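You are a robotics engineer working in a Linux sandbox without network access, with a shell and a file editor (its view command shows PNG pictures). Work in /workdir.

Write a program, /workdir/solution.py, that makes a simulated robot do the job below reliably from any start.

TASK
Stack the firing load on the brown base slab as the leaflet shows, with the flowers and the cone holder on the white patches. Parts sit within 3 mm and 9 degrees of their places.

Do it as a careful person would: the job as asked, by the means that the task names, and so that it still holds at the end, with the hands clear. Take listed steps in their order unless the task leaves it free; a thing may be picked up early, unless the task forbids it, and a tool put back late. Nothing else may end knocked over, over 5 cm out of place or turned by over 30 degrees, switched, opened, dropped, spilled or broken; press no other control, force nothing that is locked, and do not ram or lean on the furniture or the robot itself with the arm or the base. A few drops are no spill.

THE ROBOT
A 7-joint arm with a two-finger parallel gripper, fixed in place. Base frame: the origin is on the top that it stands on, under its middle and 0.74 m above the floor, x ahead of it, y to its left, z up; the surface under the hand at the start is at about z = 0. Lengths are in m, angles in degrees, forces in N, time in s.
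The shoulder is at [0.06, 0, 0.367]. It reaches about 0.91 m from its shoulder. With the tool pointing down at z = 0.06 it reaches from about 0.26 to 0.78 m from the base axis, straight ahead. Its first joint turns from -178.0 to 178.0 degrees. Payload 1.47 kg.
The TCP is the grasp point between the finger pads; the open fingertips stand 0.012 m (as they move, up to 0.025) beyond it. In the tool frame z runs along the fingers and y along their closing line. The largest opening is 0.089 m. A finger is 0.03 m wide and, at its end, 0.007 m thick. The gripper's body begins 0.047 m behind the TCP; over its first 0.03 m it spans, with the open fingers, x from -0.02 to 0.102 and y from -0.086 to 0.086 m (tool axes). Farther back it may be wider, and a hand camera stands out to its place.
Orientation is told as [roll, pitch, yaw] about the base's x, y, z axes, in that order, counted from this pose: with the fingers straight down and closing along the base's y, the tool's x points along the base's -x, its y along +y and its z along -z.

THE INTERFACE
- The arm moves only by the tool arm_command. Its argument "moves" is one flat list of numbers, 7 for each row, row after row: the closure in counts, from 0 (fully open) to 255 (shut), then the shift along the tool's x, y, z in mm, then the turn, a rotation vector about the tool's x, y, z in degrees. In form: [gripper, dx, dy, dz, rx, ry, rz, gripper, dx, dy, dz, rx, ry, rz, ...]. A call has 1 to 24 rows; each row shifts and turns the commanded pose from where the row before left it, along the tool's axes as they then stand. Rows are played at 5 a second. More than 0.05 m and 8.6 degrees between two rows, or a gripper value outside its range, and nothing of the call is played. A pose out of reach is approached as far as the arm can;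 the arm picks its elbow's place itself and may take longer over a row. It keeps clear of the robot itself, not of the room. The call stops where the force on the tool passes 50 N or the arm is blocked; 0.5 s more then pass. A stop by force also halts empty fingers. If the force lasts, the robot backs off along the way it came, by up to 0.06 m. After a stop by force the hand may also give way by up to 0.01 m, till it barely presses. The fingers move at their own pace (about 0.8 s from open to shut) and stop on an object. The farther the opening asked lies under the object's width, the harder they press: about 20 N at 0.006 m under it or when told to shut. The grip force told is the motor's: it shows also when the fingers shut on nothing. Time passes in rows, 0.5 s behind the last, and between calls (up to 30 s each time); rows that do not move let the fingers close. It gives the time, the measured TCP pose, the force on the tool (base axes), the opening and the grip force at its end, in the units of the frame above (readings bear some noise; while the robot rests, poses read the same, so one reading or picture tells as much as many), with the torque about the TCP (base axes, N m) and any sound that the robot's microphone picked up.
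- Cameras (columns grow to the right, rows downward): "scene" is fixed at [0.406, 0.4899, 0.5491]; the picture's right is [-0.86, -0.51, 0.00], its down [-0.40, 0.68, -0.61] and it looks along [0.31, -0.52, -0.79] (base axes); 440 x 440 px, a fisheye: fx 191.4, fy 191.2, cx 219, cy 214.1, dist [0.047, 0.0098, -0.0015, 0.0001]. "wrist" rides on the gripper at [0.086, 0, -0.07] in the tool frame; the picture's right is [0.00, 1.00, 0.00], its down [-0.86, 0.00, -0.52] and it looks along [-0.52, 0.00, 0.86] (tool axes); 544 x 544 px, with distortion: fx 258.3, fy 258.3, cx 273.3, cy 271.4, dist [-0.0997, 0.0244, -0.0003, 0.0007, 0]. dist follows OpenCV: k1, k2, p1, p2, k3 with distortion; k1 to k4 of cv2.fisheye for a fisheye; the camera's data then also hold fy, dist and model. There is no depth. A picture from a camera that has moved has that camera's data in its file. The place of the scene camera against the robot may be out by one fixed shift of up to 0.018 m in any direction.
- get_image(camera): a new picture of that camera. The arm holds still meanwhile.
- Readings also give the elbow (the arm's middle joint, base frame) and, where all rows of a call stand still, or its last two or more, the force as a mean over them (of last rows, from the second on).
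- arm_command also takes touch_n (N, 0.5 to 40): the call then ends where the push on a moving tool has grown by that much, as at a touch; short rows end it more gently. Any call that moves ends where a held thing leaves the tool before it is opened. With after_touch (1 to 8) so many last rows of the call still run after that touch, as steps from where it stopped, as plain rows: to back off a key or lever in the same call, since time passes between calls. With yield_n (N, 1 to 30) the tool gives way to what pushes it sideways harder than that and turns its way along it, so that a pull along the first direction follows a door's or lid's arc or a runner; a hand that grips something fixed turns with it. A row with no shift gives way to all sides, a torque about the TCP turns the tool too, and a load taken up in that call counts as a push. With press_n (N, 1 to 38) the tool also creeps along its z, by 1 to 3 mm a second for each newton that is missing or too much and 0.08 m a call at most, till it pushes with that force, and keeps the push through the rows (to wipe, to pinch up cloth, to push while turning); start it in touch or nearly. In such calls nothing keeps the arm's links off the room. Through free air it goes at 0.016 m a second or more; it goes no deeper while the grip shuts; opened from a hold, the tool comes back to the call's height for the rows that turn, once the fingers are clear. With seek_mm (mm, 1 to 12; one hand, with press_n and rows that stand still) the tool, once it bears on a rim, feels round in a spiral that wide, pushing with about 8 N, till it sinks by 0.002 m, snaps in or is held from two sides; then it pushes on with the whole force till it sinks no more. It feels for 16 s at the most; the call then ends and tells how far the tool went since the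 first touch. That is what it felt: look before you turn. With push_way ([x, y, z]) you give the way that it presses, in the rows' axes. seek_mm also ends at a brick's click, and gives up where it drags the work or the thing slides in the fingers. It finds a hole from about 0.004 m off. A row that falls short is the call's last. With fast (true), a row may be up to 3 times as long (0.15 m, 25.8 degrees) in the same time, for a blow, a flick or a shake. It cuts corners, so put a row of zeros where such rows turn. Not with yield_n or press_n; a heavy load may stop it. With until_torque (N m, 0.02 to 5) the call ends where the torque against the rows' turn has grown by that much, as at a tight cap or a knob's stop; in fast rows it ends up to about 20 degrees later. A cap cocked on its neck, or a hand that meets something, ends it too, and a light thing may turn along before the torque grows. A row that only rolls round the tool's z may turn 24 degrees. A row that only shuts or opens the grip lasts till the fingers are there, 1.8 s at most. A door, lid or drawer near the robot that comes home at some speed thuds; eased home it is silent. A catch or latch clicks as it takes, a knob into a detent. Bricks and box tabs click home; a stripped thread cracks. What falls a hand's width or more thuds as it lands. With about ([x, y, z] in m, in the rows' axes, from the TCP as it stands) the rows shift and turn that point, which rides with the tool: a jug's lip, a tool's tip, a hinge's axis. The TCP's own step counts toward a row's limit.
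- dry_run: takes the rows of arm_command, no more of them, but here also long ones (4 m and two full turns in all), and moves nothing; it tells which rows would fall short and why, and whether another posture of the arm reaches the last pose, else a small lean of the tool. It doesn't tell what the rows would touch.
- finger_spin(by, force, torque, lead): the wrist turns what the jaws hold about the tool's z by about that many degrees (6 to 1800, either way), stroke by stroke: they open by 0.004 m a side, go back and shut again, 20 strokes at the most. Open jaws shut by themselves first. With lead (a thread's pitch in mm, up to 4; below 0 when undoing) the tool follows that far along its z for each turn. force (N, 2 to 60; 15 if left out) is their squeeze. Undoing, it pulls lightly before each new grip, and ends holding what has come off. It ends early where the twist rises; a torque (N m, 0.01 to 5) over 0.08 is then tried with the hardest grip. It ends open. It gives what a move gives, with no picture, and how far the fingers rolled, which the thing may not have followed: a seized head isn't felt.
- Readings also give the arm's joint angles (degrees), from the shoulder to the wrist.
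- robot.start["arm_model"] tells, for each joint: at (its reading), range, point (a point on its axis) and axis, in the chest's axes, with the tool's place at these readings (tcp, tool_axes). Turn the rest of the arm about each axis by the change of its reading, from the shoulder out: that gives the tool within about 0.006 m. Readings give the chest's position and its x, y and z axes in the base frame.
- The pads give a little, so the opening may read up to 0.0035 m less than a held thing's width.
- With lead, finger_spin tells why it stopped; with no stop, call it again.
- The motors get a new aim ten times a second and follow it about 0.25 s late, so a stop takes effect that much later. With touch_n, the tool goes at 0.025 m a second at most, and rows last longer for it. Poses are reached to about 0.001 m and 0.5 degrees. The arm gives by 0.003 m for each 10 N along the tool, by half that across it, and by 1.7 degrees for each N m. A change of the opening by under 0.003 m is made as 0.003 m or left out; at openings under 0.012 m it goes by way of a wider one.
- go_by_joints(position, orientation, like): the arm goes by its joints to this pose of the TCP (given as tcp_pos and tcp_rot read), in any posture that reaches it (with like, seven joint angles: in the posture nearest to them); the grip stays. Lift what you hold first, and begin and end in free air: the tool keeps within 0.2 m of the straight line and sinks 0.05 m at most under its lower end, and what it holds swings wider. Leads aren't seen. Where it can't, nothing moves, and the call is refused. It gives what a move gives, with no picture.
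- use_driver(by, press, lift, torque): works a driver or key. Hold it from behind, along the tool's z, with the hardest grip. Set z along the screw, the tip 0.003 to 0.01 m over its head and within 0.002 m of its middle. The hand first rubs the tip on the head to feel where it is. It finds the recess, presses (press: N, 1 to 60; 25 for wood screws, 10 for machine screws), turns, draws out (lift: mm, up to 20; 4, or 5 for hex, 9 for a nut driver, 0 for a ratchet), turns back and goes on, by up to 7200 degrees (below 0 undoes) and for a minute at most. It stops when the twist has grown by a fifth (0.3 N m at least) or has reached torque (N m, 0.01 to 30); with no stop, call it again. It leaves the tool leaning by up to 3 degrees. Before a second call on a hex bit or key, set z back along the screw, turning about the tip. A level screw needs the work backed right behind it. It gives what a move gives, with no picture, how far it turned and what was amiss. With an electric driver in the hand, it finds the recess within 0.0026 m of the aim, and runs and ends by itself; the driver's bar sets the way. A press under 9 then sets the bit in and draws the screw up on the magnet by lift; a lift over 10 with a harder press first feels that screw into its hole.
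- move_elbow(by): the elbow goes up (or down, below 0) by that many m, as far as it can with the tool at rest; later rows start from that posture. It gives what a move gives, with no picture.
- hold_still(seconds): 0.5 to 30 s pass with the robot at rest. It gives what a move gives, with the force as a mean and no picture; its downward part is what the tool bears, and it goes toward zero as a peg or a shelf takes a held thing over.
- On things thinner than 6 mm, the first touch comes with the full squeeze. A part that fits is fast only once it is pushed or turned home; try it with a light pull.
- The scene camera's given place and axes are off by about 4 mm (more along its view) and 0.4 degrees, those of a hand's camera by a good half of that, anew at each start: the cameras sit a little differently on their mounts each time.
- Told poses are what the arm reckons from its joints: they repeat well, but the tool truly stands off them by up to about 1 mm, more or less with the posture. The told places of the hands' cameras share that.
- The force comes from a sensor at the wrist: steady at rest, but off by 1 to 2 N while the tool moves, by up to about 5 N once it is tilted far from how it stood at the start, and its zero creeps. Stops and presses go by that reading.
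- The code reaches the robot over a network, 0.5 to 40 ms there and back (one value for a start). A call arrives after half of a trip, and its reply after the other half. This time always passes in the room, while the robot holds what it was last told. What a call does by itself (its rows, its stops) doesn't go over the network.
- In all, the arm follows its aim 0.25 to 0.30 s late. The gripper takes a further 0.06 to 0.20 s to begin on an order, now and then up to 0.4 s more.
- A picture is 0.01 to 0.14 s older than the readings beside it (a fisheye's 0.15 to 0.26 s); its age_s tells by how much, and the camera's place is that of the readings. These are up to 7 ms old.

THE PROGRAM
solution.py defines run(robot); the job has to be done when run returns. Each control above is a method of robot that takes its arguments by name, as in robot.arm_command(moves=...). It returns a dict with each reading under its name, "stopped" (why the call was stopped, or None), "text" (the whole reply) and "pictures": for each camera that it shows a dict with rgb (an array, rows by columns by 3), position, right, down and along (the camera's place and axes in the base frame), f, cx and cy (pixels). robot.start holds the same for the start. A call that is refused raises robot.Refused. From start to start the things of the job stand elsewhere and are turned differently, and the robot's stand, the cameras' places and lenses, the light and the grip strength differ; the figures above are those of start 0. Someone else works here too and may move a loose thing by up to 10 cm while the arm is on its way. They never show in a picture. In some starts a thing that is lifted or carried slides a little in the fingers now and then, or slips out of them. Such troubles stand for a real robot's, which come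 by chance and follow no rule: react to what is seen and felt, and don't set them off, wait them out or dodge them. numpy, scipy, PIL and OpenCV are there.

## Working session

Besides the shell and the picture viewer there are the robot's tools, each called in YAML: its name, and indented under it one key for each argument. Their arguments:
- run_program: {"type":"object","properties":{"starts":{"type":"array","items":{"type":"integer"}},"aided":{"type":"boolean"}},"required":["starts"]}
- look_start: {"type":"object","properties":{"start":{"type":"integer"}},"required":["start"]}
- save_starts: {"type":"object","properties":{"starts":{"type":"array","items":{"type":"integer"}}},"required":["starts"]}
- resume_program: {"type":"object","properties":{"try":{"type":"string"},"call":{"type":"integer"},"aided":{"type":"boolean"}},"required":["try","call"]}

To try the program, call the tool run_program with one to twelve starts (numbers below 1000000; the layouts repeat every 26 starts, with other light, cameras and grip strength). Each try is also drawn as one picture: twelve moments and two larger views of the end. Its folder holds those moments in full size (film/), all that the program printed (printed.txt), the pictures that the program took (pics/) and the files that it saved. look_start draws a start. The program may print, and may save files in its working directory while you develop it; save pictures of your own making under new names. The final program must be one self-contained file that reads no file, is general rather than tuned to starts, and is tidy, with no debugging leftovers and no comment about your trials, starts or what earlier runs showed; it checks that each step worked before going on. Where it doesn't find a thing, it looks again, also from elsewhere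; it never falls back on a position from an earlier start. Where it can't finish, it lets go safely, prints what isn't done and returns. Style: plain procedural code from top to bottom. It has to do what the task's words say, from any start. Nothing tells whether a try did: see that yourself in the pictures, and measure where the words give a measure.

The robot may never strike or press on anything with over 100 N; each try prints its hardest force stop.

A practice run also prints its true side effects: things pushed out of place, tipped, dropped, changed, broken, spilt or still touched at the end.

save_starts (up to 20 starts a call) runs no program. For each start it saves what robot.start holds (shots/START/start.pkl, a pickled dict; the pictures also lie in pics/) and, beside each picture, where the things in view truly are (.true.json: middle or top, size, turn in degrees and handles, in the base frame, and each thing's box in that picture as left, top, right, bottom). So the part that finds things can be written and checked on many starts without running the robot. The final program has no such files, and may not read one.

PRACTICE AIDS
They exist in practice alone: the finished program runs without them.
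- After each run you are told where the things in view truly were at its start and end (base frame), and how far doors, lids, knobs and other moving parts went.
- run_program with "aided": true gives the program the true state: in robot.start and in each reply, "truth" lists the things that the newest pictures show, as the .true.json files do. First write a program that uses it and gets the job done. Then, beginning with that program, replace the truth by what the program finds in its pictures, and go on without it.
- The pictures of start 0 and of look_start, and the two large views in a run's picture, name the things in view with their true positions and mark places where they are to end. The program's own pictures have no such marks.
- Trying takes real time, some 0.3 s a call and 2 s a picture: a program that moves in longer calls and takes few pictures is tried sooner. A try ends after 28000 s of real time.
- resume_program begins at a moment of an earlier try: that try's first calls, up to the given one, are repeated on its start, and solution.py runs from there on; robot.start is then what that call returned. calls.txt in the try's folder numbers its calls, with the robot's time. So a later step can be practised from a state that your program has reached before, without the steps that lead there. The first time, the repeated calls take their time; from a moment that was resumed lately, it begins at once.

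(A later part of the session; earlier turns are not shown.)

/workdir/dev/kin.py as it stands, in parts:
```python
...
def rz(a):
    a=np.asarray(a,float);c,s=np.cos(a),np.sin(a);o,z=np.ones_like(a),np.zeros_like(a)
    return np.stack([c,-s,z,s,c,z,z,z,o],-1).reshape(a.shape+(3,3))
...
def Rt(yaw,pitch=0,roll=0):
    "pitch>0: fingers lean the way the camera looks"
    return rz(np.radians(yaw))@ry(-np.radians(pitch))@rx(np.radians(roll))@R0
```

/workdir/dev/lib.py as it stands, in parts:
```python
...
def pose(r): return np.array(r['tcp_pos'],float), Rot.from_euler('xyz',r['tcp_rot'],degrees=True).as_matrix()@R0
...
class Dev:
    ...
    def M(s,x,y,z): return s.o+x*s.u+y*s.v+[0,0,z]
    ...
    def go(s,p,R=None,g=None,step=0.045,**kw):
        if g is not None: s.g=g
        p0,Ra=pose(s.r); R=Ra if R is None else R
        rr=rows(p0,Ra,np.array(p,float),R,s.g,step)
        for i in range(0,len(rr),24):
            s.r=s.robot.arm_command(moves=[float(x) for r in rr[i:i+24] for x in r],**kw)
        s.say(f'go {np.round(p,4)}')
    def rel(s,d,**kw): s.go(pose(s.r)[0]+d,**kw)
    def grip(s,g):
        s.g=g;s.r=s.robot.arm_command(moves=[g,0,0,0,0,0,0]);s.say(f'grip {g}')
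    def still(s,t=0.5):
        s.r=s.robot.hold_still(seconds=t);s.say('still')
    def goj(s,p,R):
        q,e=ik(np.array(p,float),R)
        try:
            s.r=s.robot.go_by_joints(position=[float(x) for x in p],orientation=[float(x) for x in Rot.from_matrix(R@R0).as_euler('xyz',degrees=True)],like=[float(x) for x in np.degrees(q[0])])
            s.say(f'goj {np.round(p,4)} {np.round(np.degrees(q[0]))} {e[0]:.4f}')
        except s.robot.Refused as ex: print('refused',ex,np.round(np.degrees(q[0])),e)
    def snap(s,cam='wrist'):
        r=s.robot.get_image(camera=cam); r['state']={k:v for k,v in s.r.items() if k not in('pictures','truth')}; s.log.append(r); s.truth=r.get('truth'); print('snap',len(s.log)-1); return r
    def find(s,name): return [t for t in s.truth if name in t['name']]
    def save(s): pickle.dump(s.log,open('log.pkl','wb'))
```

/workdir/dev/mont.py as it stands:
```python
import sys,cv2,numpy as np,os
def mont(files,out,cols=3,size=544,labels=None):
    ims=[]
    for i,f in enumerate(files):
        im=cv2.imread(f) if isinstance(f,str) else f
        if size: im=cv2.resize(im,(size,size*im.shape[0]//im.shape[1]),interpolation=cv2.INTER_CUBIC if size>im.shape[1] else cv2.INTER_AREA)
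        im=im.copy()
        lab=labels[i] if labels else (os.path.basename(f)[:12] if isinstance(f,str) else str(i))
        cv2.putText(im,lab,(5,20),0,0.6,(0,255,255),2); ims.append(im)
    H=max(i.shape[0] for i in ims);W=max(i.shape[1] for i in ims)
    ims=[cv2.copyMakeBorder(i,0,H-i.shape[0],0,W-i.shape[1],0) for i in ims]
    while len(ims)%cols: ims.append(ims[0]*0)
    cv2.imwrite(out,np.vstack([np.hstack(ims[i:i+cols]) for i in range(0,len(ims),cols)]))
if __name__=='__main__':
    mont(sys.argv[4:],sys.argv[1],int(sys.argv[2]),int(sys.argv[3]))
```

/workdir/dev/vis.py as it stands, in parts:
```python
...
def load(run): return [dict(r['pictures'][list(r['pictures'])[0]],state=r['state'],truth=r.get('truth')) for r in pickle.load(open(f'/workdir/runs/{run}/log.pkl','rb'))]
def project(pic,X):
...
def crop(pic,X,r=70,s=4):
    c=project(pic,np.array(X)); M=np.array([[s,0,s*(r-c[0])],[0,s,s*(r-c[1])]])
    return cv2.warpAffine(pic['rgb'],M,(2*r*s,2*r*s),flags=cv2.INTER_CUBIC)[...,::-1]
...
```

```bash
cd /workdir; grep -E '^ERR|^elbow' runs/007_start0/printed.txt; cd dev; python3 -c "
from vis import *
P=load('007_start0')
mont([crop(p,[0.46,0.36,0.42],130,2) for p in P],'/tmp/m.png',3,0)
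"
```

```text
ERR first [0.38 0.22 0.4 ] [ 0.    0.14 -0.1 ]
ERR still [-0.02  0.22  0.2 ] [-0.07  0.07 -0.1 ]
ERR zero [-0.02  0.12  0.2 ] [-0.07  0.07 -0.1 ]
ERR corr0 [0.08 0.32 0.2 ] [ 0.   -0.14  0.1 ]
ERR corr1 [0.18 0.32 0.1 ] [ 0.07 -0.07  0.1 ]
ERR corr2 [-0.92 -0.38 -0.1 ] [ 0.07 -0.07  0.1 ]
ERR corr3 [ 0.48 -0.88  0.  ] [ 0.07 -0.07  0.1 ]
ERR step0 [ 0.38 -0.78  0.  ] [ 0.07 -0.07  0.1 ]
ERR step1 [0.88 0.62 0.  ] [ 0.07 -0.07  0.1 ]
ERR step2 [0.78 0.52 0.  ] [ 0.07 -0.07  0.1 ]
ERR step3 [ 1.78  0.72 -0.4 ] [ 0.07 -0.07  0.1 ]
ERR back0 [ 1.78  0.82 -0.3 ] [ 0.07 -0.07  0.1 ]
ERR back1 [ 0.78  0.12 -0.3 ] [ 0.07 -0.07  0.1 ]
ERR back2 [ 0.88  0.22 -0.3 ] [ 0.07 -0.07  0.1 ]
ERR back3 [ 0.78  0.22 -0.3 ] [ 0.07 -0.07  0.1 ]
ERR down0 [  0.58   0.12 -20.1 ] [ 0.07 -0.07  0.1 ]
ERR down1 [  0.58   0.02 -40.2 ] [ 0.07 -0.07  0.1 ]
ERR down2 [  0.88  -0.28 -60.5 ] [ 0.07 -0.07  0.1 ]
ERR up [0.68 0.02 0.2 ] [ 0.07 -0.21  0.1 ]
ERR first [-1.14 -0.66 -1.4 ] [-0.28  0.42 -0.19]
ERR still [-1.34 -0.46 -1.2 ] [-0.28  0.42 -0.09]
ERR zero [-1.34 -0.46 -1.2 ] [-0.28  0.42 -0.09]
ERR corr0 [ 0.66 -0.46  0.  ] [ 0.   0.  -0.1]
ERR corr1 [-0.74  0.04  0.3 ] [ 0.   0.  -0.1]
ERR corr2 [ 0.26  0.44 -0.3 ] [ 0.   0.  -0.1]
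ERR corr3 [ 0.86 -0.66  0.7 ] [-0.07 -0.07 -0.1 ]
ERR step0 [ 0.86 -0.56  0.5 ] [-0.07 -0.07 -0.1 ]
ERR step1 [ 0.86 -0.56  0.5 ] [-0.07 -0.07 -0.1 ]
ERR step2 [ 0.86 -0.56  0.5 ] [-0.07 -0.07 -0.1 ]
ERR step3 [ 1.16 -1.26  0.7 ] [-0.07 -0.07 -0.1 ]
ERR back0 [ 1.16 -1.16  0.7 ] [-0.07 -0.07 -0.1 ]
ERR back1 [ 0.56 -0.36  0.4 ] [-0.07 -0.07 -0.1 ]
ERR back2 [ 0.66 -0.46  0.5 ] [-0.07 -0.07 -0.1 ]
ERR back3 [ 0.56 -0.46  0.4 ] [-0.07 -0.07 -0.1 ]
ERR down0 [  3.26  -2.76 -18.6 ] [-0.   -0.14 -0.08]
ERR down1 [  5.26  -4.76 -38.4 ] [-0.   -0.14 -0.08]
ERR down2 [  7.66  -7.66 -59.  ] [ 0.   0.  -0.1]
ERR up [-0.04 -0.56  0.7 ] [-0.07 -0.07 -0.1 ]
ERR first [-2.29 -1.11  1.6 ] [ 0.3  -0.03  0.4 ]
ERR still [-1.49 -1.51  1.8 ] [0.31 0.07 0.3 ]
ERR zero [-1.49 -1.51  1.8 ] [0.31 0.07 0.3 ]
ERR corr0 [-0.09  0.59  0.6 ] [-0.12 -0.19 -0.2 ]
ERR corr1 [ 0.71 -0.51 -0.9 ] [0.31 0.07 0.3 ]
ERR corr2 [0.01 0.59 0.4 ] [-0.38  0.23 -0.2 ]
ERR corr3 [-0.39 -0.71  0.3 ] [-0.12 -0.19 -0.2 ]
ERR step0 [-0.29 -0.51  0.3 ] [-0.12 -0.19 -0.2 ]
ERR step1 [-0.29 -0.51  0.3 ] [-0.12 -0.19 -0.2 ]
ERR step2 [ 0.41 -0.01  0.3 ] [-0.12 -0.19 -0.2 ]
ERR step3 [ 0.31 -0.01  0.3 ] [-0.12 -0.19 -0.2 ]
ERR back0 [ 0.31 -0.01  0.3 ] [-0.12 -0.19 -0.2 ]
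ERR back1 [ 0.31 -0.01  0.3 ] [-0.12 -0.19 -0.2 ]
ERR back2 [-0.39 -0.51  0.3 ] [-0.12 -0.19 -0.2 ]
ERR back3 [-0.29 -0.51  0.3 ] [-0.12 -0.19 -0.2 ]
ERR down0 [ -0.69  -0.41 -19.5 ] [-0.11 -0.09 -0.2 ]
ERR down1 [ -0.79  -0.31 -39.7 ] [-0.11 -0.09 -0.2 ]
ERR down2 [ -0.59  -0.31 -59.6 ] [-0.11 -0.09 -0.2 ]
ERR up [-0.69 -0.91  0.7 ] [-0.03 -0.3  -0.2 ]
elbow clock: 58.7 | tcp_pos: [0.343, 0.2297, 0.2004] | tcp_rot: [0.1, 0.2, 174.8] | ft_force: [-0.3, -0.2, -0.2] | wrist_torque: [0.04, -0.05, -0.01] | width: 0.0887 | finger_force: 0.1 | joint angles: [35.6, -7.8, 3.6, 148.8, 0.5, 39.0, 44.0] | out of reach, approached as far as the arm can: row 1 None
```

View /tmp/m.png

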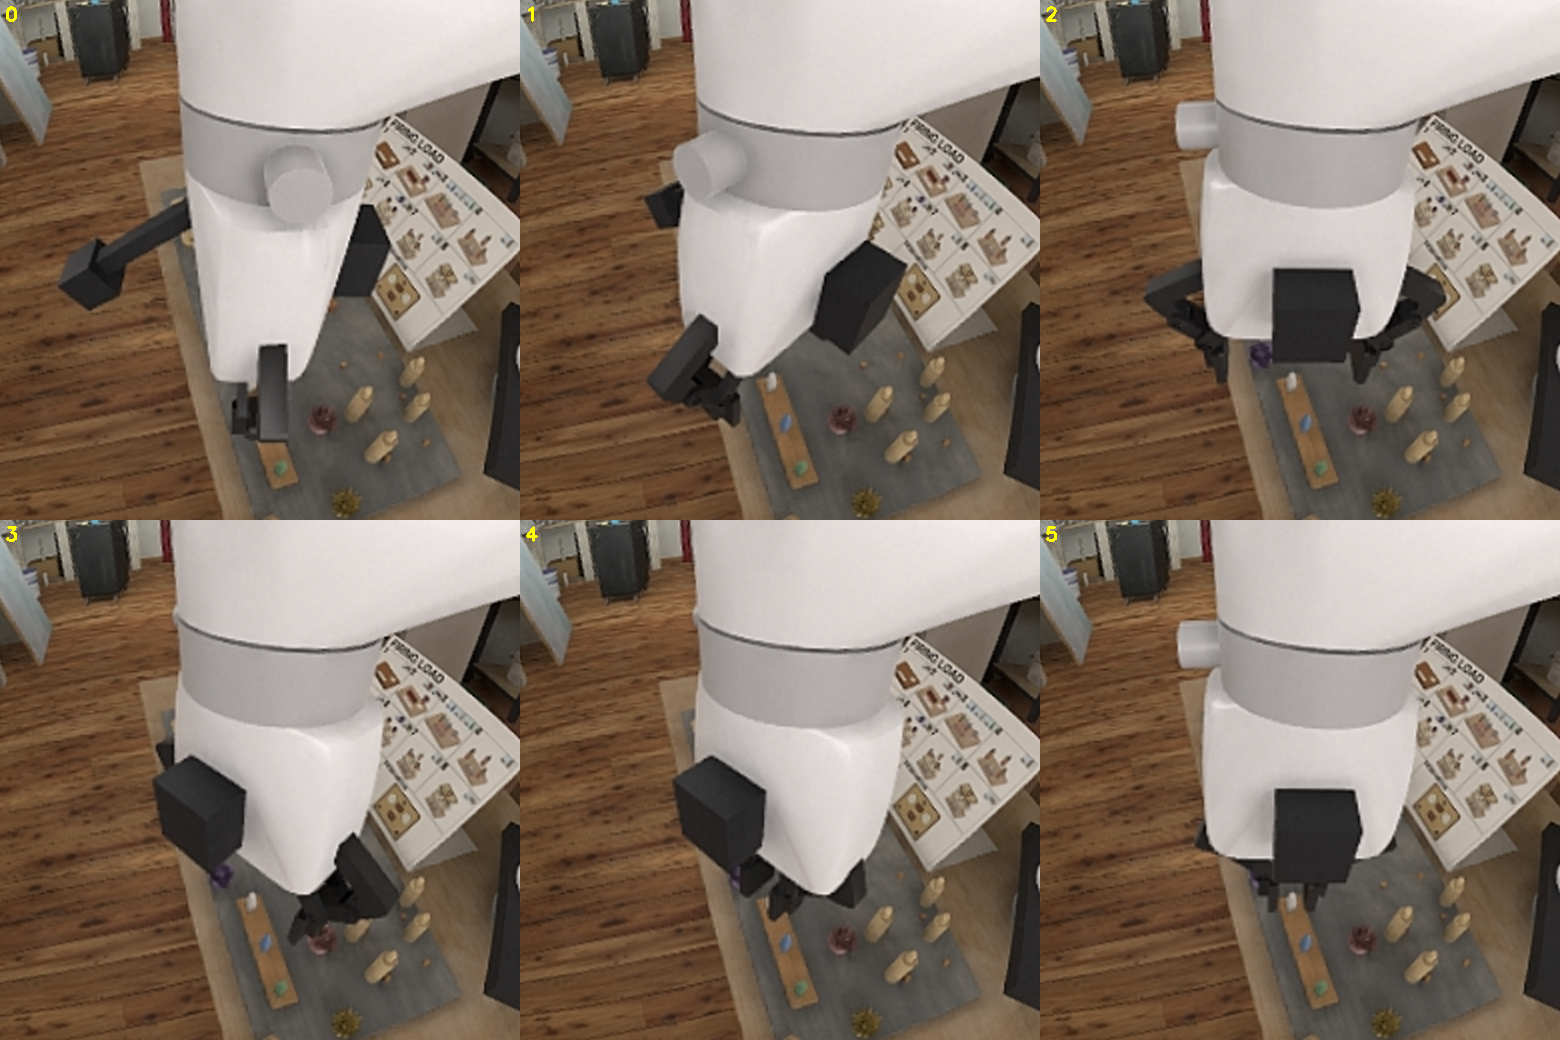

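```bash
cd /workdir/dev; cat > /tmp/t.py <<'E'
import sys;sys.path.insert(0,'/workdir/dev')
from vis import *
np.set_printoptions(precision=1,suppress=True,linewidth=200)
P=load('007_start0')
R0=np.diag([-1.,1,-1])
def TR(i): s=P[i]['state'];return np.array(s['tcp_pos']),Rot.from_euler('xyz',s['tcp_rot'],degrees=True).as_matrix()@R0
def px(i,x,y): return project(P[i],np.array([0.46,0.36,0.42]))+(np.array([x-520*(i%3),y-520*(i//3)])/2-130)
pts={'tipL':[(2,1221,381),(1,733,423)],
'boxTopOutL':[(2,1273,287),(1,867,290),(3,156,796-0)],
'boxTopOutR':[(2,1361,287),(1,905,265),(3,213,825)],
'boxBotOutL':[(2,1272,361),(1,848,353)],
'boxBotOutR':[(2,1357,361),(3,208,873)],
'boxTopInL':[(2,1273,268),(1,823,268)],
'boxTopInR':[(2,1354,268),(1,865,241),(3,246,790)],
'cam':[(0,92,278),(1,664,208)],
'stalk':[(0,186,214)],
'knob':[(0,298,192),(1,695,170),(2,1177,126)],
'knuckleL':[(0,273,415),(1,657,385),(2,1148,292)],
'knuckleR':[(2,1443,292),(3,398,897)],
}
for k,o in pts.items():
    if len(o)<2: continue
    r=least_squares(lambda X:np.concatenate([project(P[i],TR(i)[0]+TR(i)[1]@X)-px(i,x,y) for i,x,y in o]),np.array([0,0,-0.05]),x_scale=0.01)
    print(k,r.x*1e3,r.fun)
E
python3 /tmp/t.py
```

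```text
tipL [-13.3 -46.4  10.1] [-0.3  0.5 -0.1 -0.5]
boxTopOutL [ -50.5  -11.  -116.1] [ 3.7  7.3 -1.3  0.8  1.7 -8.6]
boxTopOutR [ -49.9   19.1 -116. ] [ 0.7  7.3 -2.4 -4.8  0.  -3.3]
boxBotOutL [-54.  -13.5 -81.3] [-0.2  0.5 -0.1 -0.6]
boxBotOutR [-56.4  21.4 -88.1] [-0.4 -1.4 -0.6  1.3]
boxTopInL [ -32.2  -13.2 -115.9] [ 0.3 -0.7  0.1  0.8]
boxTopInR [ -32.    17.9 -115.5] [-1.   0.2 -0.3 -2.2 -0.6  1.5]
cam [ 85.1  -8.2 -84.5] [ 0.2  0.6  0.2 -0.8]
knob [  -2.1  -49.1 -161.1] [ 0.6 -0.6 -1.1  0.3  0.9  0.5]
knuckleL [ -3.  -78.5 -72.1] [ 1.2  4.   2.4 -2.4  0.9 -1.6]
knuckleR [  3.6  85.4 -69.6] [-0.6 -2.7 -0.9  2.1]
```

```bash
cd /workdir; cat >> dev/lib.py <<'E'
def counts(w): return float(np.clip(round(255*(1-w/0.089)),0,255))
def tip(w): return 0.012+np.sqrt(0.055**2-(0.035465-(0.0889-w)/2)**2)-0.042039
def _fine(s,p,R=None,tol=0.0005):
    R=pose(s.r)[1] if R is None else R
    s.go(p,R)
    for k in range(4):
        p0,Ra=pose(s.r)
        if np.linalg.norm(p0-p)<tol: break
        rv=Rot.from_matrix(Ra.T@R).as_rotvec()
        s.r=s.robot.arm_command(moves=[s.g,*map(float,0.7e3*Ra.T@(p-p0)),*map(float,0.5*np.degrees(rv))])
    print('  fine',k,np.round((pose(s.r)[0]-p)*1e3,1))
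Dev.fine=_fine
def _show(s,name):
    s.still(); s.snap(); print('  TRUTH',[(t['name'],t['centre'],t['yaw'],t['tilt']) for t in s.find(name)])
Dev.show=_show
E
cat > solution.py <<'E'
import sys; sys.path.insert(0,'/workdir/dev')
from lib import *
def run(robot):
    d=Dev(robot); y=d.yaw; Z=np.array([0,0,1.])
    p,R=pose(d.r)
    d.go([p[0],p[1],0.42])
    d.goj(d.M(0.05,0.0,0.35),Rt(y+90))
    sy=-42.75; S=lambda x,y_,z:np.array([0.5625,-0.0154,0])+rz(np.radians(sy))@[x,y_,z]
    def move(name,a,ya,b,yb,w,wo,pitch=0,hov=0.2,dx=0):
        print('=====',name)
        Ra,Rb=Rt(ya,pitch),Rt(yb,pitch)
        a=np.array(a)-tip(w)*Ra[:,2]; b=np.array(b)-tip(w)*Rb[:,2]
        d.goj([a[0],a[1],hov+0.05],Ra)
        d.fine(a+0.06*Z,Ra,0.001); d.grip(counts(wo)); d.show(name)
        d.go(a,Ra,touch_n=6); d.fine(a,Ra)
        d.grip(counts(max(w-0.008,0))); d.show(name)
        d.go(a+0.03*Z,Ra,step=0.01); d.show(name)
        d.go([a[0],a[1],hov+0.05],Ra)
        d.goj([b[0],b[1],hov+0.05],Rb)
        d.fine(b+0.022*Z+[dx,0,0],Rb); d.show(name)
        d.go(b-0.004*Z+[dx,0,0],Rb,touch_n=4,step=0.003); print('  DZ',np.round((pose(d.r)[0]-b)*1e3,1)); d.show(name)
        d.grip(counts(wo)); d.rel(0.07*Z); d.show(name); d.go([b[0],b[1],hov+0.05],Rb)
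    move('rose',[0.389,0.227,0.0145],180,S(0.055,0.028,0.0325),180,0.030,0.062)
    move('holder',[0.633,0.0963,0.0145],135,S(0,-0.0425,0.0325),sy,0.026,0.044)
    move('green',[0.408,0.324,0.028],135,S(-0.029,-0.0425,0.048),sy,0.014,0.028)
    move('white',[0.507,0.225,0.028],135,S(0,-0.0425,0.048),sy,0.014,0.028,dx=0.001)
    move('blue',[0.458,0.274,0.028],135,S(0.029,-0.0425,0.048),sy,0.014,0.028,dx=-0.002)
    move('tall',[0.482,-0.117,0.055],225,S(0,0.05,0.073),225,0.025,0.045)
    move('tall',[0.348,0.187,0.055],225,S(0.072,-0.048,0.073),225,0.025,0.045,dx=0.001)
    move('tall',[0.295,0.234,0.055],225,S(-0.072,-0.048,0.073),225,0.025,0.045,dx=0.002)
    d.save()
E
```

```text
(no output)
```

run_program:
  starts: [0]
  aided: true

```text
start 0: the program ran to its end; ended at 289 s after 245 calls; force stops 0; side effects: none; picture: runs/008_start0/film.png
truly, at the start (base frame, m): kiln base slab middle [0.562, -0.016, 0.026], turned -43.0 degrees; tall kiln prop middle [0.482, -0.117, 0.056], turned -102.0 degrees; tall kiln prop middle [0.348, 0.187, 0.056], turned 81.0 degrees; tall kiln prop middle [0.295, 0.234, 0.056], turned -99.0 degrees; kiln shelf board middle [0.791, -0.1, 0.029], turned 135.0 degrees; short kiln prop middle [0.282, 0.081, 0.047], turned -109.0 degrees; short kiln prop middle [0.387, 0.404, 0.047], turned -93.0 degrees; short kiln prop middle [0.259, 0.141, 0.047], turned -28.0 degrees; kiln shelf board middle [0.674, -0.217, 0.029], turned 135.0 degrees; unfired rose middle [0.389, 0.227, 0.03], turned 135.0 degrees; unfired dahlia middle [0.308, 0.326, 0.028], turned 4.0 degrees; unfired peony middle [0.577, 0.199, 0.03], turned -107.0 degrees; cone holder middle [0.633, 0.096, 0.02], turned 135.0 degrees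; green firing cone middle [0.408, 0.324, 0.041], turned 135.0 degrees; white firing cone middle [0.507, 0.225, 0.041], turned 135.0 degrees; blue firing cone middle [0.458, 0.274, 0.041], turned 135.0 degrees
truly, at the end (base frame, m): kiln base slab middle [0.562, -0.016, 0.026], turned -43.0 degrees; tall kiln prop middle [0.597, 0.02, 0.074], turned -102.0 degrees; tall kiln prop middle [0.583, -0.1, 0.074], turned 81.0 degrees; tall kiln prop middle [0.478, -0.002, 0.074], turned -99.0 degrees; kiln shelf board middle [0.791, -0.1, 0.029], turned 135.0 degrees; short kiln prop middle [0.282, 0.081, 0.047], turned -109.0 degrees; short kiln prop middle [0.387, 0.404, 0.047], turned -93.0 degrees; short kiln prop middle [0.259, 0.141, 0.047], turned -28.0 degrees; kiln shelf board middle [0.674, -0.217, 0.029], turned 135.0 degrees; unfired rose middle [0.622, -0.028, 0.048], turned 131.0 degrees; unfired dahlia middle [0.308, 0.326, 0.028], turned 4.0 degrees; unfired peony middle [0.577, 0.199, 0.03], turned -107.0 degrees; cone holder middle [0.533, -0.049, 0.038], turned -43.0 degrees; green firing cone middle [0.512, -0.03, 0.063], turned -43.0 degrees; white firing cone middle [0.533, -0.049, 0.063], turned -43.0 degrees; blue firing cone middle [0.554, -0.069, 0.063], turned -43.0 degrees
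prop', [0.597, 0.02, 0.074], -102.0, 0), ('tall kiln prop', [0.583, -0.1, 0.074], 81.0, 0), ('tall kiln prop', [0.479, -0.002, 0.096], -99.0, 1)]
go [ 0.479  -0.0018  0.0938] clock: 283.2 | tcp_pos: [0.4781, -0.0018, 0.0977] | tcp_rot: [-0.1, 0.1, -135.0] | ft_force: [-0.8, 0.2, 0.3] | wrist_torque: [-0.02, -0.04, 0.0] | width: 0.0248 | finger_force: 19.2 | joint angles: [-0.5, 17.6, 0.3, 139.8, 0.0, 22.7, -45.3] | stopped in row 9: the force on the tool changed by as much as was asked; the commanded pose now lies on the row's line, as far along as the tool got stopped in row 9: the force on the tool changed by as much as was asked; the commanded pose now lies on the row's line, as far along as the tool got
  DZ [ 1.1 -0.  -0.1]
still clock: 284.2 | tcp_pos: [0.4781, -0.0018, 0.0977] | tcp_rot: [0.0, 0.1, -135.0] | ft_force: [-0.7, 0.3, 0.0] | mean force: [-0.63, 0.36, 0.02] | wrist_torque: [-0.04, -0.06, 0.01] | width: 0.0248 | finger_force: 19.0 | joint angles: [-0.5, 17.6, 0.2, 139.8, 0.0, 22.6, -45.3] None
snap 46
  TRUTH [('tall kiln prop', [0.597, 0.02, 0.074], -102.0, 0), ('tall kiln prop', [0.583, -0.1, 0.074], 81.0, 0), ('tall kiln prop', [0.478, -0.002, 0.074], -99.0, 0)]
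grip 126.0 clock: 285.5 | tcp_pos: [0.479, -0.0009, 0.0975] | tcp_rot: [0.0, 0.1, -135.0] | ft_force: [-0.3, 0.1, -0.6] | mean force: [-0.4, 0.24, -0.34] | wrist_torque: [-0.03, -0.04, 0.0] | width: 0.0449 | finger_force: 0.0 | joint angles: [-0.4, 17.7, 0.3, 139.6, 0.0, 22.7, -45.2] None
go [ 0.479  -0.0009  0.1675] clock: 286.6 | tcp_pos: [0.4787, -0.0012, 0.1681] | tcp_rot: [0.0, 0.1, -135.0] | ft_force: [-0.3, 0.2, -0.1] | wrist_torque: [-0.04, -0.03, 0.0] | width: 0.0449 | finger_force: 0.1 | joint angles: [-0.6, 6.2, 0.4, 139.2, 0.0, 34.6, -45.3] None
still clock: 287.7 | tcp_pos: [0.4786, -0.0012, 0.1677] | tcp_rot: [0.0, 0.1, -135.0] | ft_force: [-0.4, 0.0, -0.2] | mean force: [-0.18, 0.11, -0.21] | wrist_torque: [-0.01, -0.05, 0.0] | width: 0.0449 | finger_force: 0.1 | joint angles: [-0.6, 6.3, 0.4, 139.1, 0.0, 34.6, -45.3] None
snap 47
  TRUTH [('tall kiln prop', [0.597, 0.02, 0.074], -102.0, 0), ('tall kiln prop', [0.583, -0.1, 0.074], 81.0, 0), ('tall kiln prop', [0.478, -0.002, 0.074], -99.0, 0)]
go [ 0.477  -0.0018  0.25  ] clock: 288.7 | tcp_pos: [0.477, -0.0019, 0.25] | tcp_rot: [0.1, 0.2, -135.0] | ft_force: [-0.3, 0.1, -0.2] | wrist_torque: [-0.03, -0.05, -0.01] | width: 0.0449 | finger_force: 0.0 | joint angles: [-0.7, -4.2, 0.4, 135.2, 0.1, 48.8, -45.4] None
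```

```bash
cd /workdir; cat > dev/short.sh <<'E'
sed -E 's/clock: [0-9.]+ \| //; s/\| joint angles: \[[^]]*\]//; s/ft_force: [^|]*\| mean force/MF/; s/wrist_torque/tq/; s/finger_force/ff/; s/tcp_pos: //; s/tcp_rot: //; s/ None$//' "$@"
E
sh dev/short.sh runs/008_start0/printed.txt | grep -E '^=====|TRUTH|DZ|^still|refus|touch' | sed -E 's/^still \[[^|]*\|[^|]*\|//; s/kiln |firing |unfired //g' | cut -c1-200
```

```text
===== rose
 MF: [-0.3, -0.16, -0.01] | tq: [0.0, -0.04, -0.01] | width: 0.0621 | ff: 0.1 
  TRUTH [('rose', [0.389, 0.227, 0.03], 135.0, 0)]
 MF: [-0.46, -0.1, 0.16] | tq: [-0.01, -0.09, 0.0] | width: 0.0408 | ff: 20.0 
  TRUTH [('rose', [0.39, 0.231, 0.03], 134.0, 0)]
 MF: [-0.61, -0.23, -0.83] | tq: [0.05, -0.08, -0.01] | width: 0.0408 | ff: 19.4 
  TRUTH [('rose', [0.39, 0.231, 0.06], 134.0, 0)]
 MF: [-0.16, -0.35, -0.71] | tq: [0.03, -0.02, 0.0] | width: 0.0408 | ff: 19.9 
  TRUTH [('rose', [0.621, -0.029, 0.07], 132.0, 0)]
  DZ [-0.2  0.6  0.5]
 MF: [-0.42, -0.21, -0.03] | tq: [0.08, -0.03, 0.0] | width: 0.0408 | ff: 19.7 
  TRUTH [('rose', [0.622, -0.028, 0.048], 132.0, 0)]
 MF: [-0.18, -0.14, -0.09] | tq: [0.02, -0.03, 0.0] | width: 0.0621 | ff: 0.1 
  TRUTH [('rose', [0.622, -0.028, 0.048], 131.0, 0)]
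===== holder
 MF: [-0.28, -0.15, -0.03] | tq: [0.04, -0.04, 0.0] | width: 0.044 | ff: 0.1 
  TRUTH [('cone holder', [0.633, 0.096, 0.02], 135.0, 0)]
 MF: [-0.52, -0.37, -0.29] | tq: [0.08, -0.12, 0.0] | width: 0.026 | ff: 19.4 
  TRUTH [('cone holder', [0.633, 0.096, 0.02], 135.0, 0)]
 MF: [-0.17, -0.17, -1.07] | tq: [0.02, -0.03, 0.0] | width: 0.026 | ff: 19.2 
  TRUTH [('cone holder', [0.632, 0.096, 0.049], 135.0, 0)]
 MF: [-0.25, -0.24, -0.75] | tq: [0.01, -0.02, 0.0] | width: 0.026 | ff: 19.8 
  TRUTH [('cone holder', [0.534, -0.048, 0.059], -43.0, 0)]
  DZ [ 1.1 -0.3  0.5]
 MF: [-0.02, -0.38, -0.23] | tq: [0.05, 0.0, -0.01] | width: 0.026 | ff: 19.6 
  TRUTH [('cone holder', [0.534, -0.047, 0.038], -43.0, 1)]
 MF: [-0.49, -0.14, -0.2] | tq: [0.02, -0.05, 0.0] | width: 0.044 | ff: 0.1 
  TRUTH [('cone holder', [0.534, -0.047, 0.038], -43.0, 0)]
===== green
 MF: [-0.09, -0.16, 0.06] | tq: [0.0, -0.02, -0.01] | width: 0.0281 | ff: 0.0 
  TRUTH [('green cone', [0.408, 0.324, 0.041], 135.0, 0)]
 MF: [-0.5, -0.06, -0.19] | tq: [-0.01, -0.08, -0.01] | width: 0.0136 | ff: 13.0 
  TRUTH [('green cone', [0.408, 0.323, 0.041], 135.0, 0)]
 MF: [-0.22, -0.11, -0.28] | tq: [-0.01, -0.05, 0.0] | width: 0.0136 | ff: 13.0 
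  TRUTH [('green cone', [0.409, 0.324, 0.071], 135.0, 0)]
 MF: [-0.27, -0.02, -0.23] | tq: [-0.01, -0.04, 0.01] | width: 0.0136 | ff: 13.2 
  TRUTH [('green cone', [0.513, -0.028, 0.083], -43.0, 0)]
  DZ [ 0.3 -0.2  1.9]
 MF: [-0.05, 0.11, -0.2] | tq: [-0.01, -0.04, 0.0] | width: 0.0136 | ff: 13.1 
  TRUTH [('green cone', [0.513, -0.028, 0.063], -43.0, 0)]
 MF: [-0.35, -0.14, -0.38] | tq: [-0.01, -0.07, 0.0] | width: 0.0281 | ff: 0.0 
  TRUTH [('green cone', [0.513, -0.028, 0.063], -43.0, 0)]
===== white
 MF: [-0.2, -0.1, -0.24] | tq: [0.02, -0.03, 0.0] | width: 0.0281 | ff: 0.0 
  TRUTH [('white cone', [0.507, 0.225, 0.041], 135.0, 0)]
 MF: [-0.36, -0.09, -0.29] | tq: [-0.04, -0.06, 0.0] | width: 0.0139 | ff: 14.0 
  TRUTH [('white cone', [0.507, 0.225, 0.041], 134.0, 0)]
 MF: [-0.01, 0.05, -0.41] | tq: [-0.01, 0.0, -0.01] | width: 0.0136 | ff: 13.8 
  TRUTH [('white cone', [0.506, 0.225, 0.07], 135.0, 1)]
 MF: [-0.48, -0.02, -0.16] | tq: [0.01, -0.08, 0.0] | width: 0.0136 | ff: 13.4 
  TRUTH [('white cone', [0.535, -0.048, 0.082], -43.0, 1)]
  DZ [ 1.5 -0.6  2.2]
 MF: [-0.16, 0.09, 0.18] | tq: [-0.01, -0.03, 0.0] | width: 0.0136 | ff: 14.0 
  TRUTH [('white cone', [0.535, -0.048, 0.063], -43.0, 1)]
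 MF: [-0.13, -0.05, -0.13] | tq: [0.0, 0.0, -0.01] | width: 0.0281 | ff: 0.1 
  TRUTH [('white cone', [0.535, -0.048, 0.063], -43.0, 0)]
===== blue
 MF: [-0.37, -0.14, 0.02] | tq: [0.01, -0.05, 0.0] | width: 0.0281 | ff: 0.0 
  TRUTH [('blue cone', [0.458, 0.274, 0.041], 135.0, 0)]
 MF: [-0.13, 0.15, -0.37] | tq: [-0.05, 0.0, 0.0] | width: 0.0136 | ff: 14.0 
  TRUTH [('blue cone', [0.457, 0.274, 0.041], 135.0, 0)]
 MF: [0.16, -0.17, -0.28] | tq: [0.02, 0.03, -0.01] | width: 0.0136 | ff: 14.2 
  TRUTH [('blue cone', [0.457, 0.274, 0.071], 135.0, 1)]
 MF: [-0.36, 0.23, -0.15] | tq: [-0.05, -0.07, 0.0] | width: 0.0136 | ff: 14.4 
  TRUTH [('blue cone', [0.554, -0.068, 0.083], -43.0, 0)]
  DZ [-1.5 -0.6  2.2]
 MF: [-0.18, 0.1, -0.02] | tq: [-0.01, -0.05, 0.0] | width: 0.0136 | ff: 12.9 
  TRUTH [('blue cone', [0.554, -0.068, 0.063], -43.0, 1)]
 MF: [-0.2, -0.19, -0.17] | tq: [0.01, -0.03, 0.0] | width: 0.0281 | ff: 0.1 
  TRUTH [('blue cone', [0.554, -0.069, 0.063], -43.0, 0)]
===== tall
 MF: [-0.44, 0.24, -0.14] | tq: [-0.05, -0.07, 0.0] | width: 0.0449 | ff: 0.0 
  TRUTH [('tall prop', [0.482, -0.117, 0.056], -102.0, 0), ('tall prop', [0.348, 0.187, 0.056], 81.0, 0), ('tall prop', [0.295, 0.234, 0.056], -99.0, 0)]
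 MF: [-0.67, 0.06, 0.04] | tq: [-0.02, -0.09, -0.01] | width: 0.0248 | ff: 19.2 
  TRUTH [('tall prop', [0.482, -0.117, 0.056], -102.0, 0), ('tall prop', [0.348, 0.187, 0.056], 81.0, 0), ('tall prop', [0.295, 0.234, 0.056], -99.0, 0)]
 MF: [-0.44, 0.25, -0.86] | tq: [-0.05, -0.06, -0.01] | width: 0.0248 | ff: 19.6 
  TRUTH [('tall prop', [0.483, -0.118, 0.085], -102.0, 1), ('tall prop', [0.348, 0.187, 0.056], 81.0, 0), ('tall prop', [0.295, 0.234, 0.056], -99.0, 0)]
 MF: [-0.38, 0.16, -0.55] | tq: [-0.04, -0.04, 0.0] | width: 0.0248 | ff: 19.4 
  TRUTH [('tall prop', [0.597, 0.021, 0.095], -102.0, 1), ('tall prop', [0.348, 0.187, 0.056], 81.0, 0), ('tall prop', [0.295, 0.234, 0.056], -99.0, 0)]
  DZ [-0.1 -0.1  0.4]
 MF: [-0.93, 0.33, 0.32] | tq: [-0.07, -0.04, 0.01] | width: 0.0248 | ff: 19.8 
  TRUTH [('tall prop', [0.597, 0.021, 0.074], -102.0, 0), ('tall prop', [0.348, 0.187, 0.056], 81.0, 0), ('tall prop', [0.295, 0.234, 0.056], -99.0, 0)]
 MF: [-0.48, -0.02, -0.06] | tq: [0.0, -0.05, 0.0] | width: 0.0449 | ff: 0.0 
  TRUTH [('tall prop', [0.597, 0.02, 0.074], -102.0, 0), ('tall prop', [0.348, 0.187, 0.056], 81.0, 0), ('tall prop', [0.295, 0.234, 0.056], -99.0, 0)]
===== tall
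 MF: [-0.65, 0.15, -0.22] | tq: [-0.04, -0.09, 0.0] | width: 0.0449 | ff: 0.0 
  TRUTH [('tall prop', [0.597, 0.02, 0.074], -102.0, 0), ('tall prop', [0.348, 0.187, 0.056], 81.0, 0), ('tall prop', [0.295, 0.234, 0.056], -99.0, 0)]
 MF: [-0.63, 0.3, -0.22] | tq: [-0.04, -0.08, 0.0] | width: 0.0248 | ff: 19.6 
  TRUTH [('tall prop', [0.597, 0.02, 0.074], -102.0, 0), ('tall prop', [0.348, 0.186, 0.056], 81.0, 0), ('tall prop', [0.295, 0.234, 0.056], -99.0, 0)]
 MF: [-0.42, -0.12, -0.93] | tq: [0.02, -0.06, -0.01] | width: 0.0248 | ff: 19.5 
  TRUTH [('tall prop', [0.597, 0.02, 0.074], -102.0, 0), ('tall prop', [0.347, 0.187, 0.087], 81.0, 1), ('tall prop', [0.295, 0.234, 0.056], -99.0, 0)]
 MF: [-0.47, -0.03, -0.99] | tq: [-0.04, -0.08, 0.0] | width: 0.0248 | ff: 19.7 
  TRUTH [('tall prop', [0.597, 0.02, 0.074], -102.0, 0), ('tall prop', [0.584, -0.101, 0.097], 81.0, 0), ('tall prop', [0.295, 0.234, 0.056], -99.0, 0)]
  DZ [ 1.4  0.4 -0.3]
 MF: [-0.65, -0.28, 0.3] | tq: [0.05, -0.06, 0.0] | width: 0.0248 | ff: 20.0 
  TRUTH [('tall prop', [0.597, 0.02, 0.074], -102.0, 0), ('tall prop', [0.584, -0.1, 0.074], 81.0, 0), ('tall prop', [0.295, 0.234, 0.056], -99.0, 0)]
 MF: [-0.47, -0.07, -0.21] | tq: [0.02, -0.08, 0.0] | width: 0.0449 | ff: 0.0 
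  TRUTH [('tall prop', [0.597, 0.02, 0.074], -102.0, 0), ('tall prop', [0.583, -0.1, 0.074], 81.0, 0), ('tall prop', [0.295, 0.234, 0.056], -99.0, 0)]
===== tall
 MF: [-0.56, -0.1, -0.14] | tq: [0.02, -0.04, 0.0] | width: 0.0449 | ff: 0.0 
  TRUTH [('tall prop', [0.597, 0.02, 0.074], -102.0, 0), ('tall prop', [0.583, -0.1, 0.074], 81.0, 0), ('tall prop', [0.295, 0.234, 0.056], -99.0, 0)]
 MF: [-0.55, 0.1, -0.35] | tq: [-0.04, -0.06, 0.0] | width: 0.0248 | ff: 18.8 
  TRUTH [('tall prop', [0.597, 0.02, 0.074], -102.0, 0), ('tall prop', [0.583, -0.1, 0.074], 81.0, 0), ('tall prop', [0.295, 0.234, 0.056], -99.0, 0)]
 MF: [-0.47, -0.12, -0.91] | tq: [0.0, -0.08, 0.0] | width: 0.0248 | ff: 19.5 
  TRUTH [('tall prop', [0.597, 0.02, 0.074], -102.0, 0), ('tall prop', [0.583, -0.1, 0.074], 81.0, 0), ('tall prop', [0.296, 0.234, 0.086], -99.0, 0)]
 MF: [-0.45, -0.16, -0.96] | tq: [0.03, -0.07, 0.0] | width: 0.0248 | ff: 19.1 
  TRUTH [('tall prop', [0.597, 0.02, 0.074], -102.0, 0), ('tall prop', [0.583, -0.1, 0.074], 81.0, 0), ('tall prop', [0.479, -0.002, 0.096], -99.0, 1)]
  DZ [ 1.1 -0.  -0.1]
 MF: [-0.63, 0.36, 0.02] | tq: [-0.04, -0.06, 0.01] | width: 0.0248 | ff: 19.0 
  TRUTH [('tall prop', [0.597, 0.02, 0.074], -102.0, 0), ('tall prop', [0.583, -0.1, 0.074], 81.0, 0), ('tall prop', [0.478, -0.002, 0.074], -99.0, 0)]
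 MF: [-0.18, 0.11, -0.21] | tq: [-0.01, -0.05, 0.0] | width: 0.0449 | ff: 0.1 
  TRUTH [('tall prop', [0.597, 0.02, 0.074], -102.0, 0), ('tall prop', [0.583, -0.1, 0.074], 81.0, 0), ('tall prop', [0.478, -0.002, 0.074], -99.0, 0)]
```

```bash
cd /workdir/dev; python3 -c "
from vis import *
P=load('008_start0')
mont([P[i]['rgb'][140:470,108:438,::-1] for i in (0,2,3,6,8,9,12,14,27,30,32,33)],'/tmp/m.png',4,440)
"; grep -n "" ../runs/008_start0/calls.txt | tail -2
```

```text
244:244 287.7 s get_image
245:245 288.7 s arm_command
```

View /tmp/m.png

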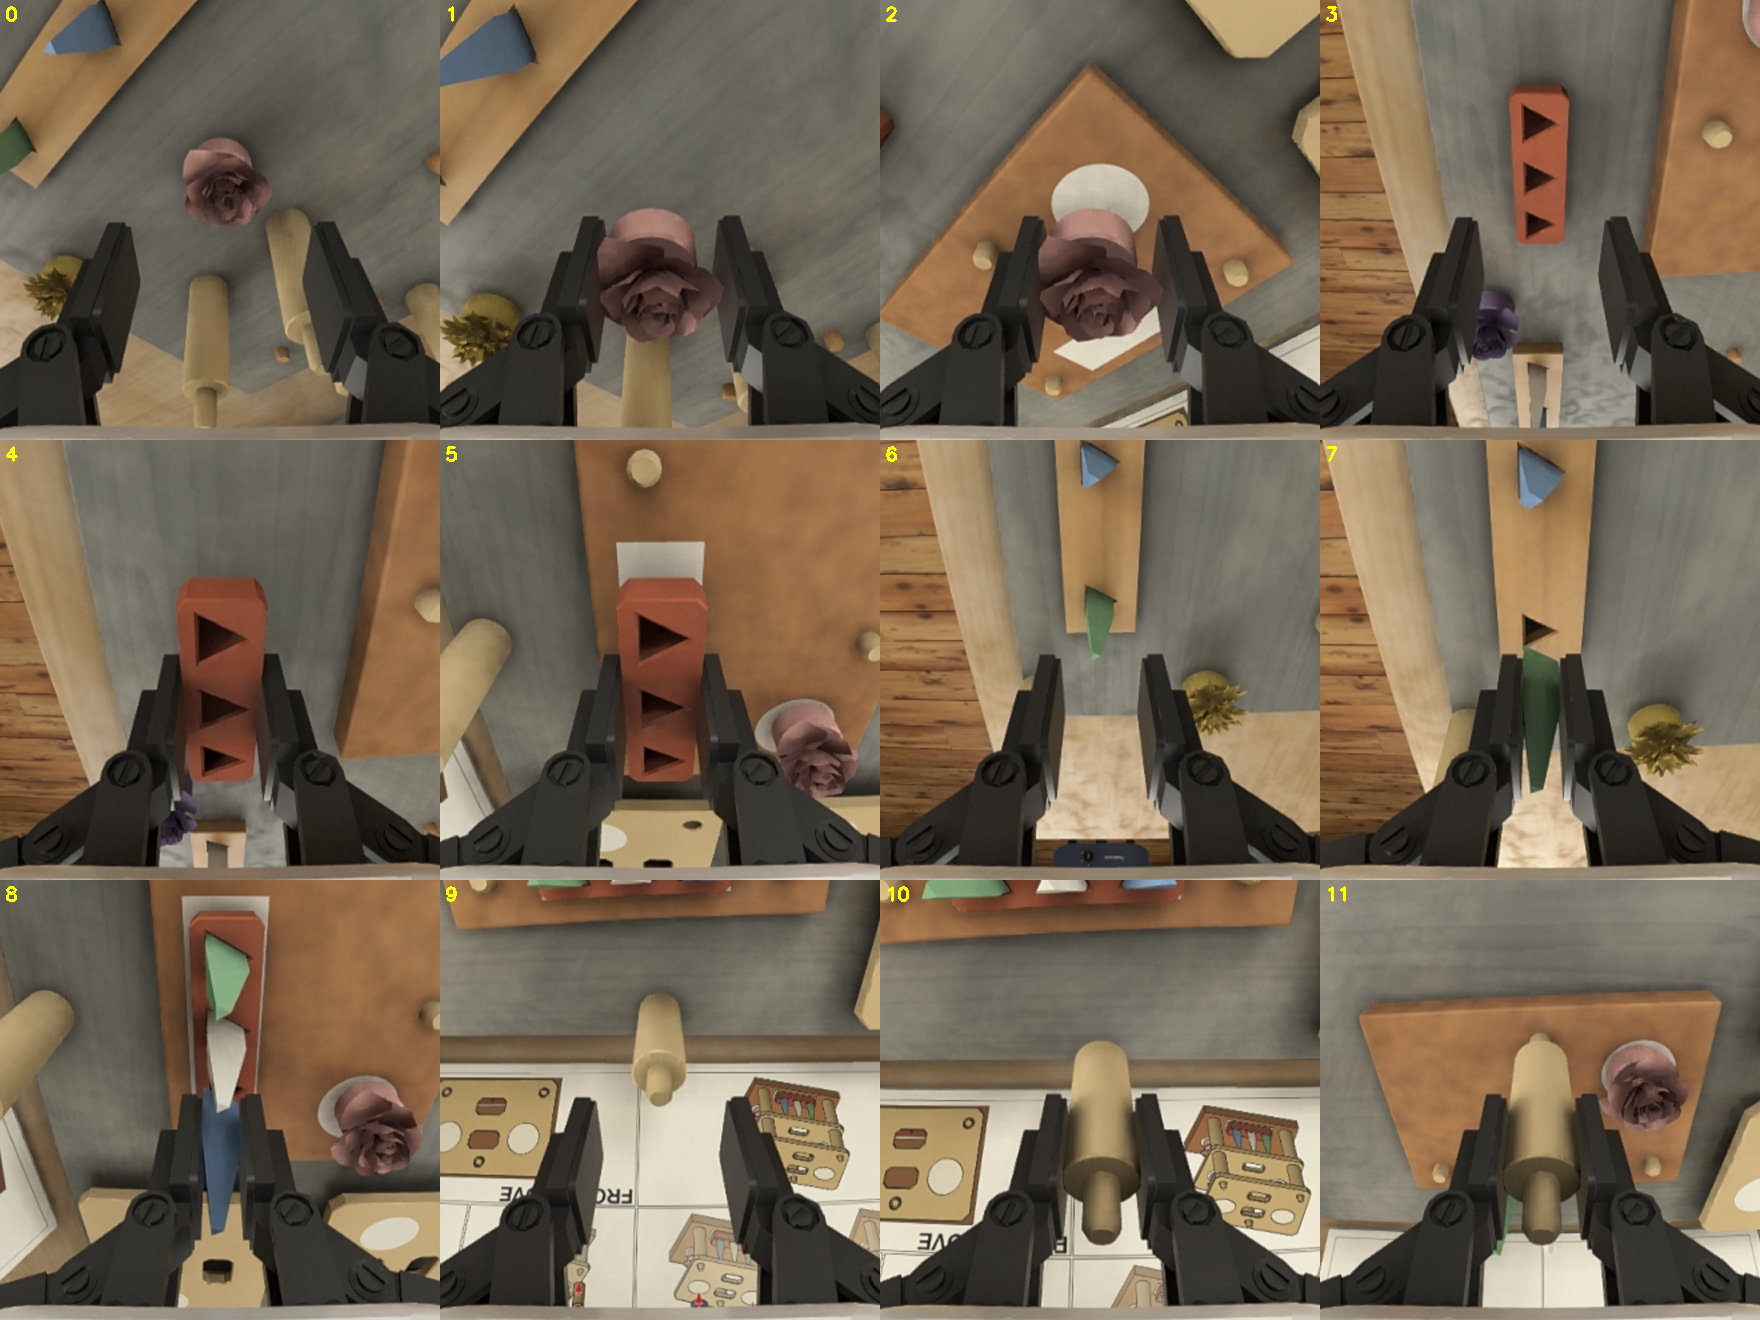

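```bash
cd /workdir; cat > solution.py <<'E'
import sys; sys.path.insert(0,'/workdir/dev')
from lib import *
def run(robot):
    d=Dev(robot); Z=np.array([0,0,1.])
    sy=-42.75; S=lambda x,y_,z:np.array([0.5625,-0.0154,0])+rz(np.radians(sy))@[x,y_,z]
    def move(name,a,ya,b,yb,w,wo,pitch=0,hov=0.2,dx=0,pre=0.022):
        print('=====',name)
        Ra,Rb=Rt(ya,pitch),Rt(yb,pitch)
        a=np.array(a)-tip(w)*Ra[:,2]; b=np.array(b)-tip(w)*Rb[:,2]
        d.goj([a[0],a[1],hov+0.05],Ra)
        d.fine(a+0.06*Z,Ra,0.001); d.grip(counts(wo)); d.show(name)
        d.go(a,Ra,touch_n=6); print('  DZ',np.round((pose(d.r)[0]-a)*1e3,1)); d.fine(a,Ra)
        d.grip(counts(max(w-0.008,0))); d.show(name)
        d.go(a+0.03*Z,Ra,step=0.01); d.show(name)
        d.go([a[0],a[1],hov+0.05],Ra)
        d.goj([b[0],b[1],hov+0.05],Rb)
        d.fine(b+pre*Z+[dx,0,0],Rb); d.show(name)
        d.go(b-0.004*Z+[dx,0,0],Rb,touch_n=5,step=0.003); print('  DZ',np.round((pose(d.r)[0]-b)*1e3,1)); d.show(name)
        d.grip(counts(wo)); d.rel(0.07*Z); d.show(name); d.go([b[0],b[1],hov+0.05],Rb)
    B=lambda c,x,y_,z:np.array([c[0],c[1],0])+rz(np.radians(135))@[x,y_,z]
    move('shelf',B([0.6745,-0.2164],0,-0.003,0.022),135,S(0,-0.003+0.001,0.098),sy,0.024,0.038,pre=0.026)
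    move('dahlia',[0.308,0.326,0.0145],180,S(-0.054,0.019,0.1115),180,0.040,0.066)
    move('peony',[0.577,0.199,0.0145],225,S(0.054,0.019,0.1115),225,0.038,0.064)
    move('short',[0.282,0.081,0.04],135,S(0,0.05,0.137),225,0.025,0.04)
    move('short',[0.259,0.141,0.04],135,S(0.072,-0.048,0.137),225,0.025,0.045)
    move('short',[0.387,0.404,0.04],225,S(-0.072,-0.048,0.137),225,0.025,0.045)
    # far board, steep grip: lift, look, put back
    t=35;Ra=Rt(135,-t)
    c=B([0.7913,-0.0997],0,-0.003,0.022)
    a=c+0.015*Ra[:,0]*np.sign(Ra[2,0])-tip(0.024)*Ra[:,2]+0.0035*np.array([-.707,.707,0])*-1
    d.goj(a+0.15*Z,Ra); d.grip(counts(0.038)); d.fine(a+0.03*Z,Ra); d.show('shelf')
    d.go(a,Ra,touch_n=6); print('  DZ',np.round((pose(d.r)[0]-a)*1e3,1)); d.show('shelf')
    d.grip(255); d.show('shelf'); d.go(a+0.03*Z,Ra,step=0.01); d.show('shelf')
    d.rel(0.15*Z); d.rel([-0.2,0,0]); d.show('shelf'); d.rel([0.2,0,0]); d.fine(a+0.02*Z,Ra); d.show('shelf')
    d.go(a-0.003*Z,Ra,touch_n=5); d.grip(counts(0.038)); d.rel(0.06*Z); d.show('shelf')
    d.save()
E
```

```text
(no output)
```

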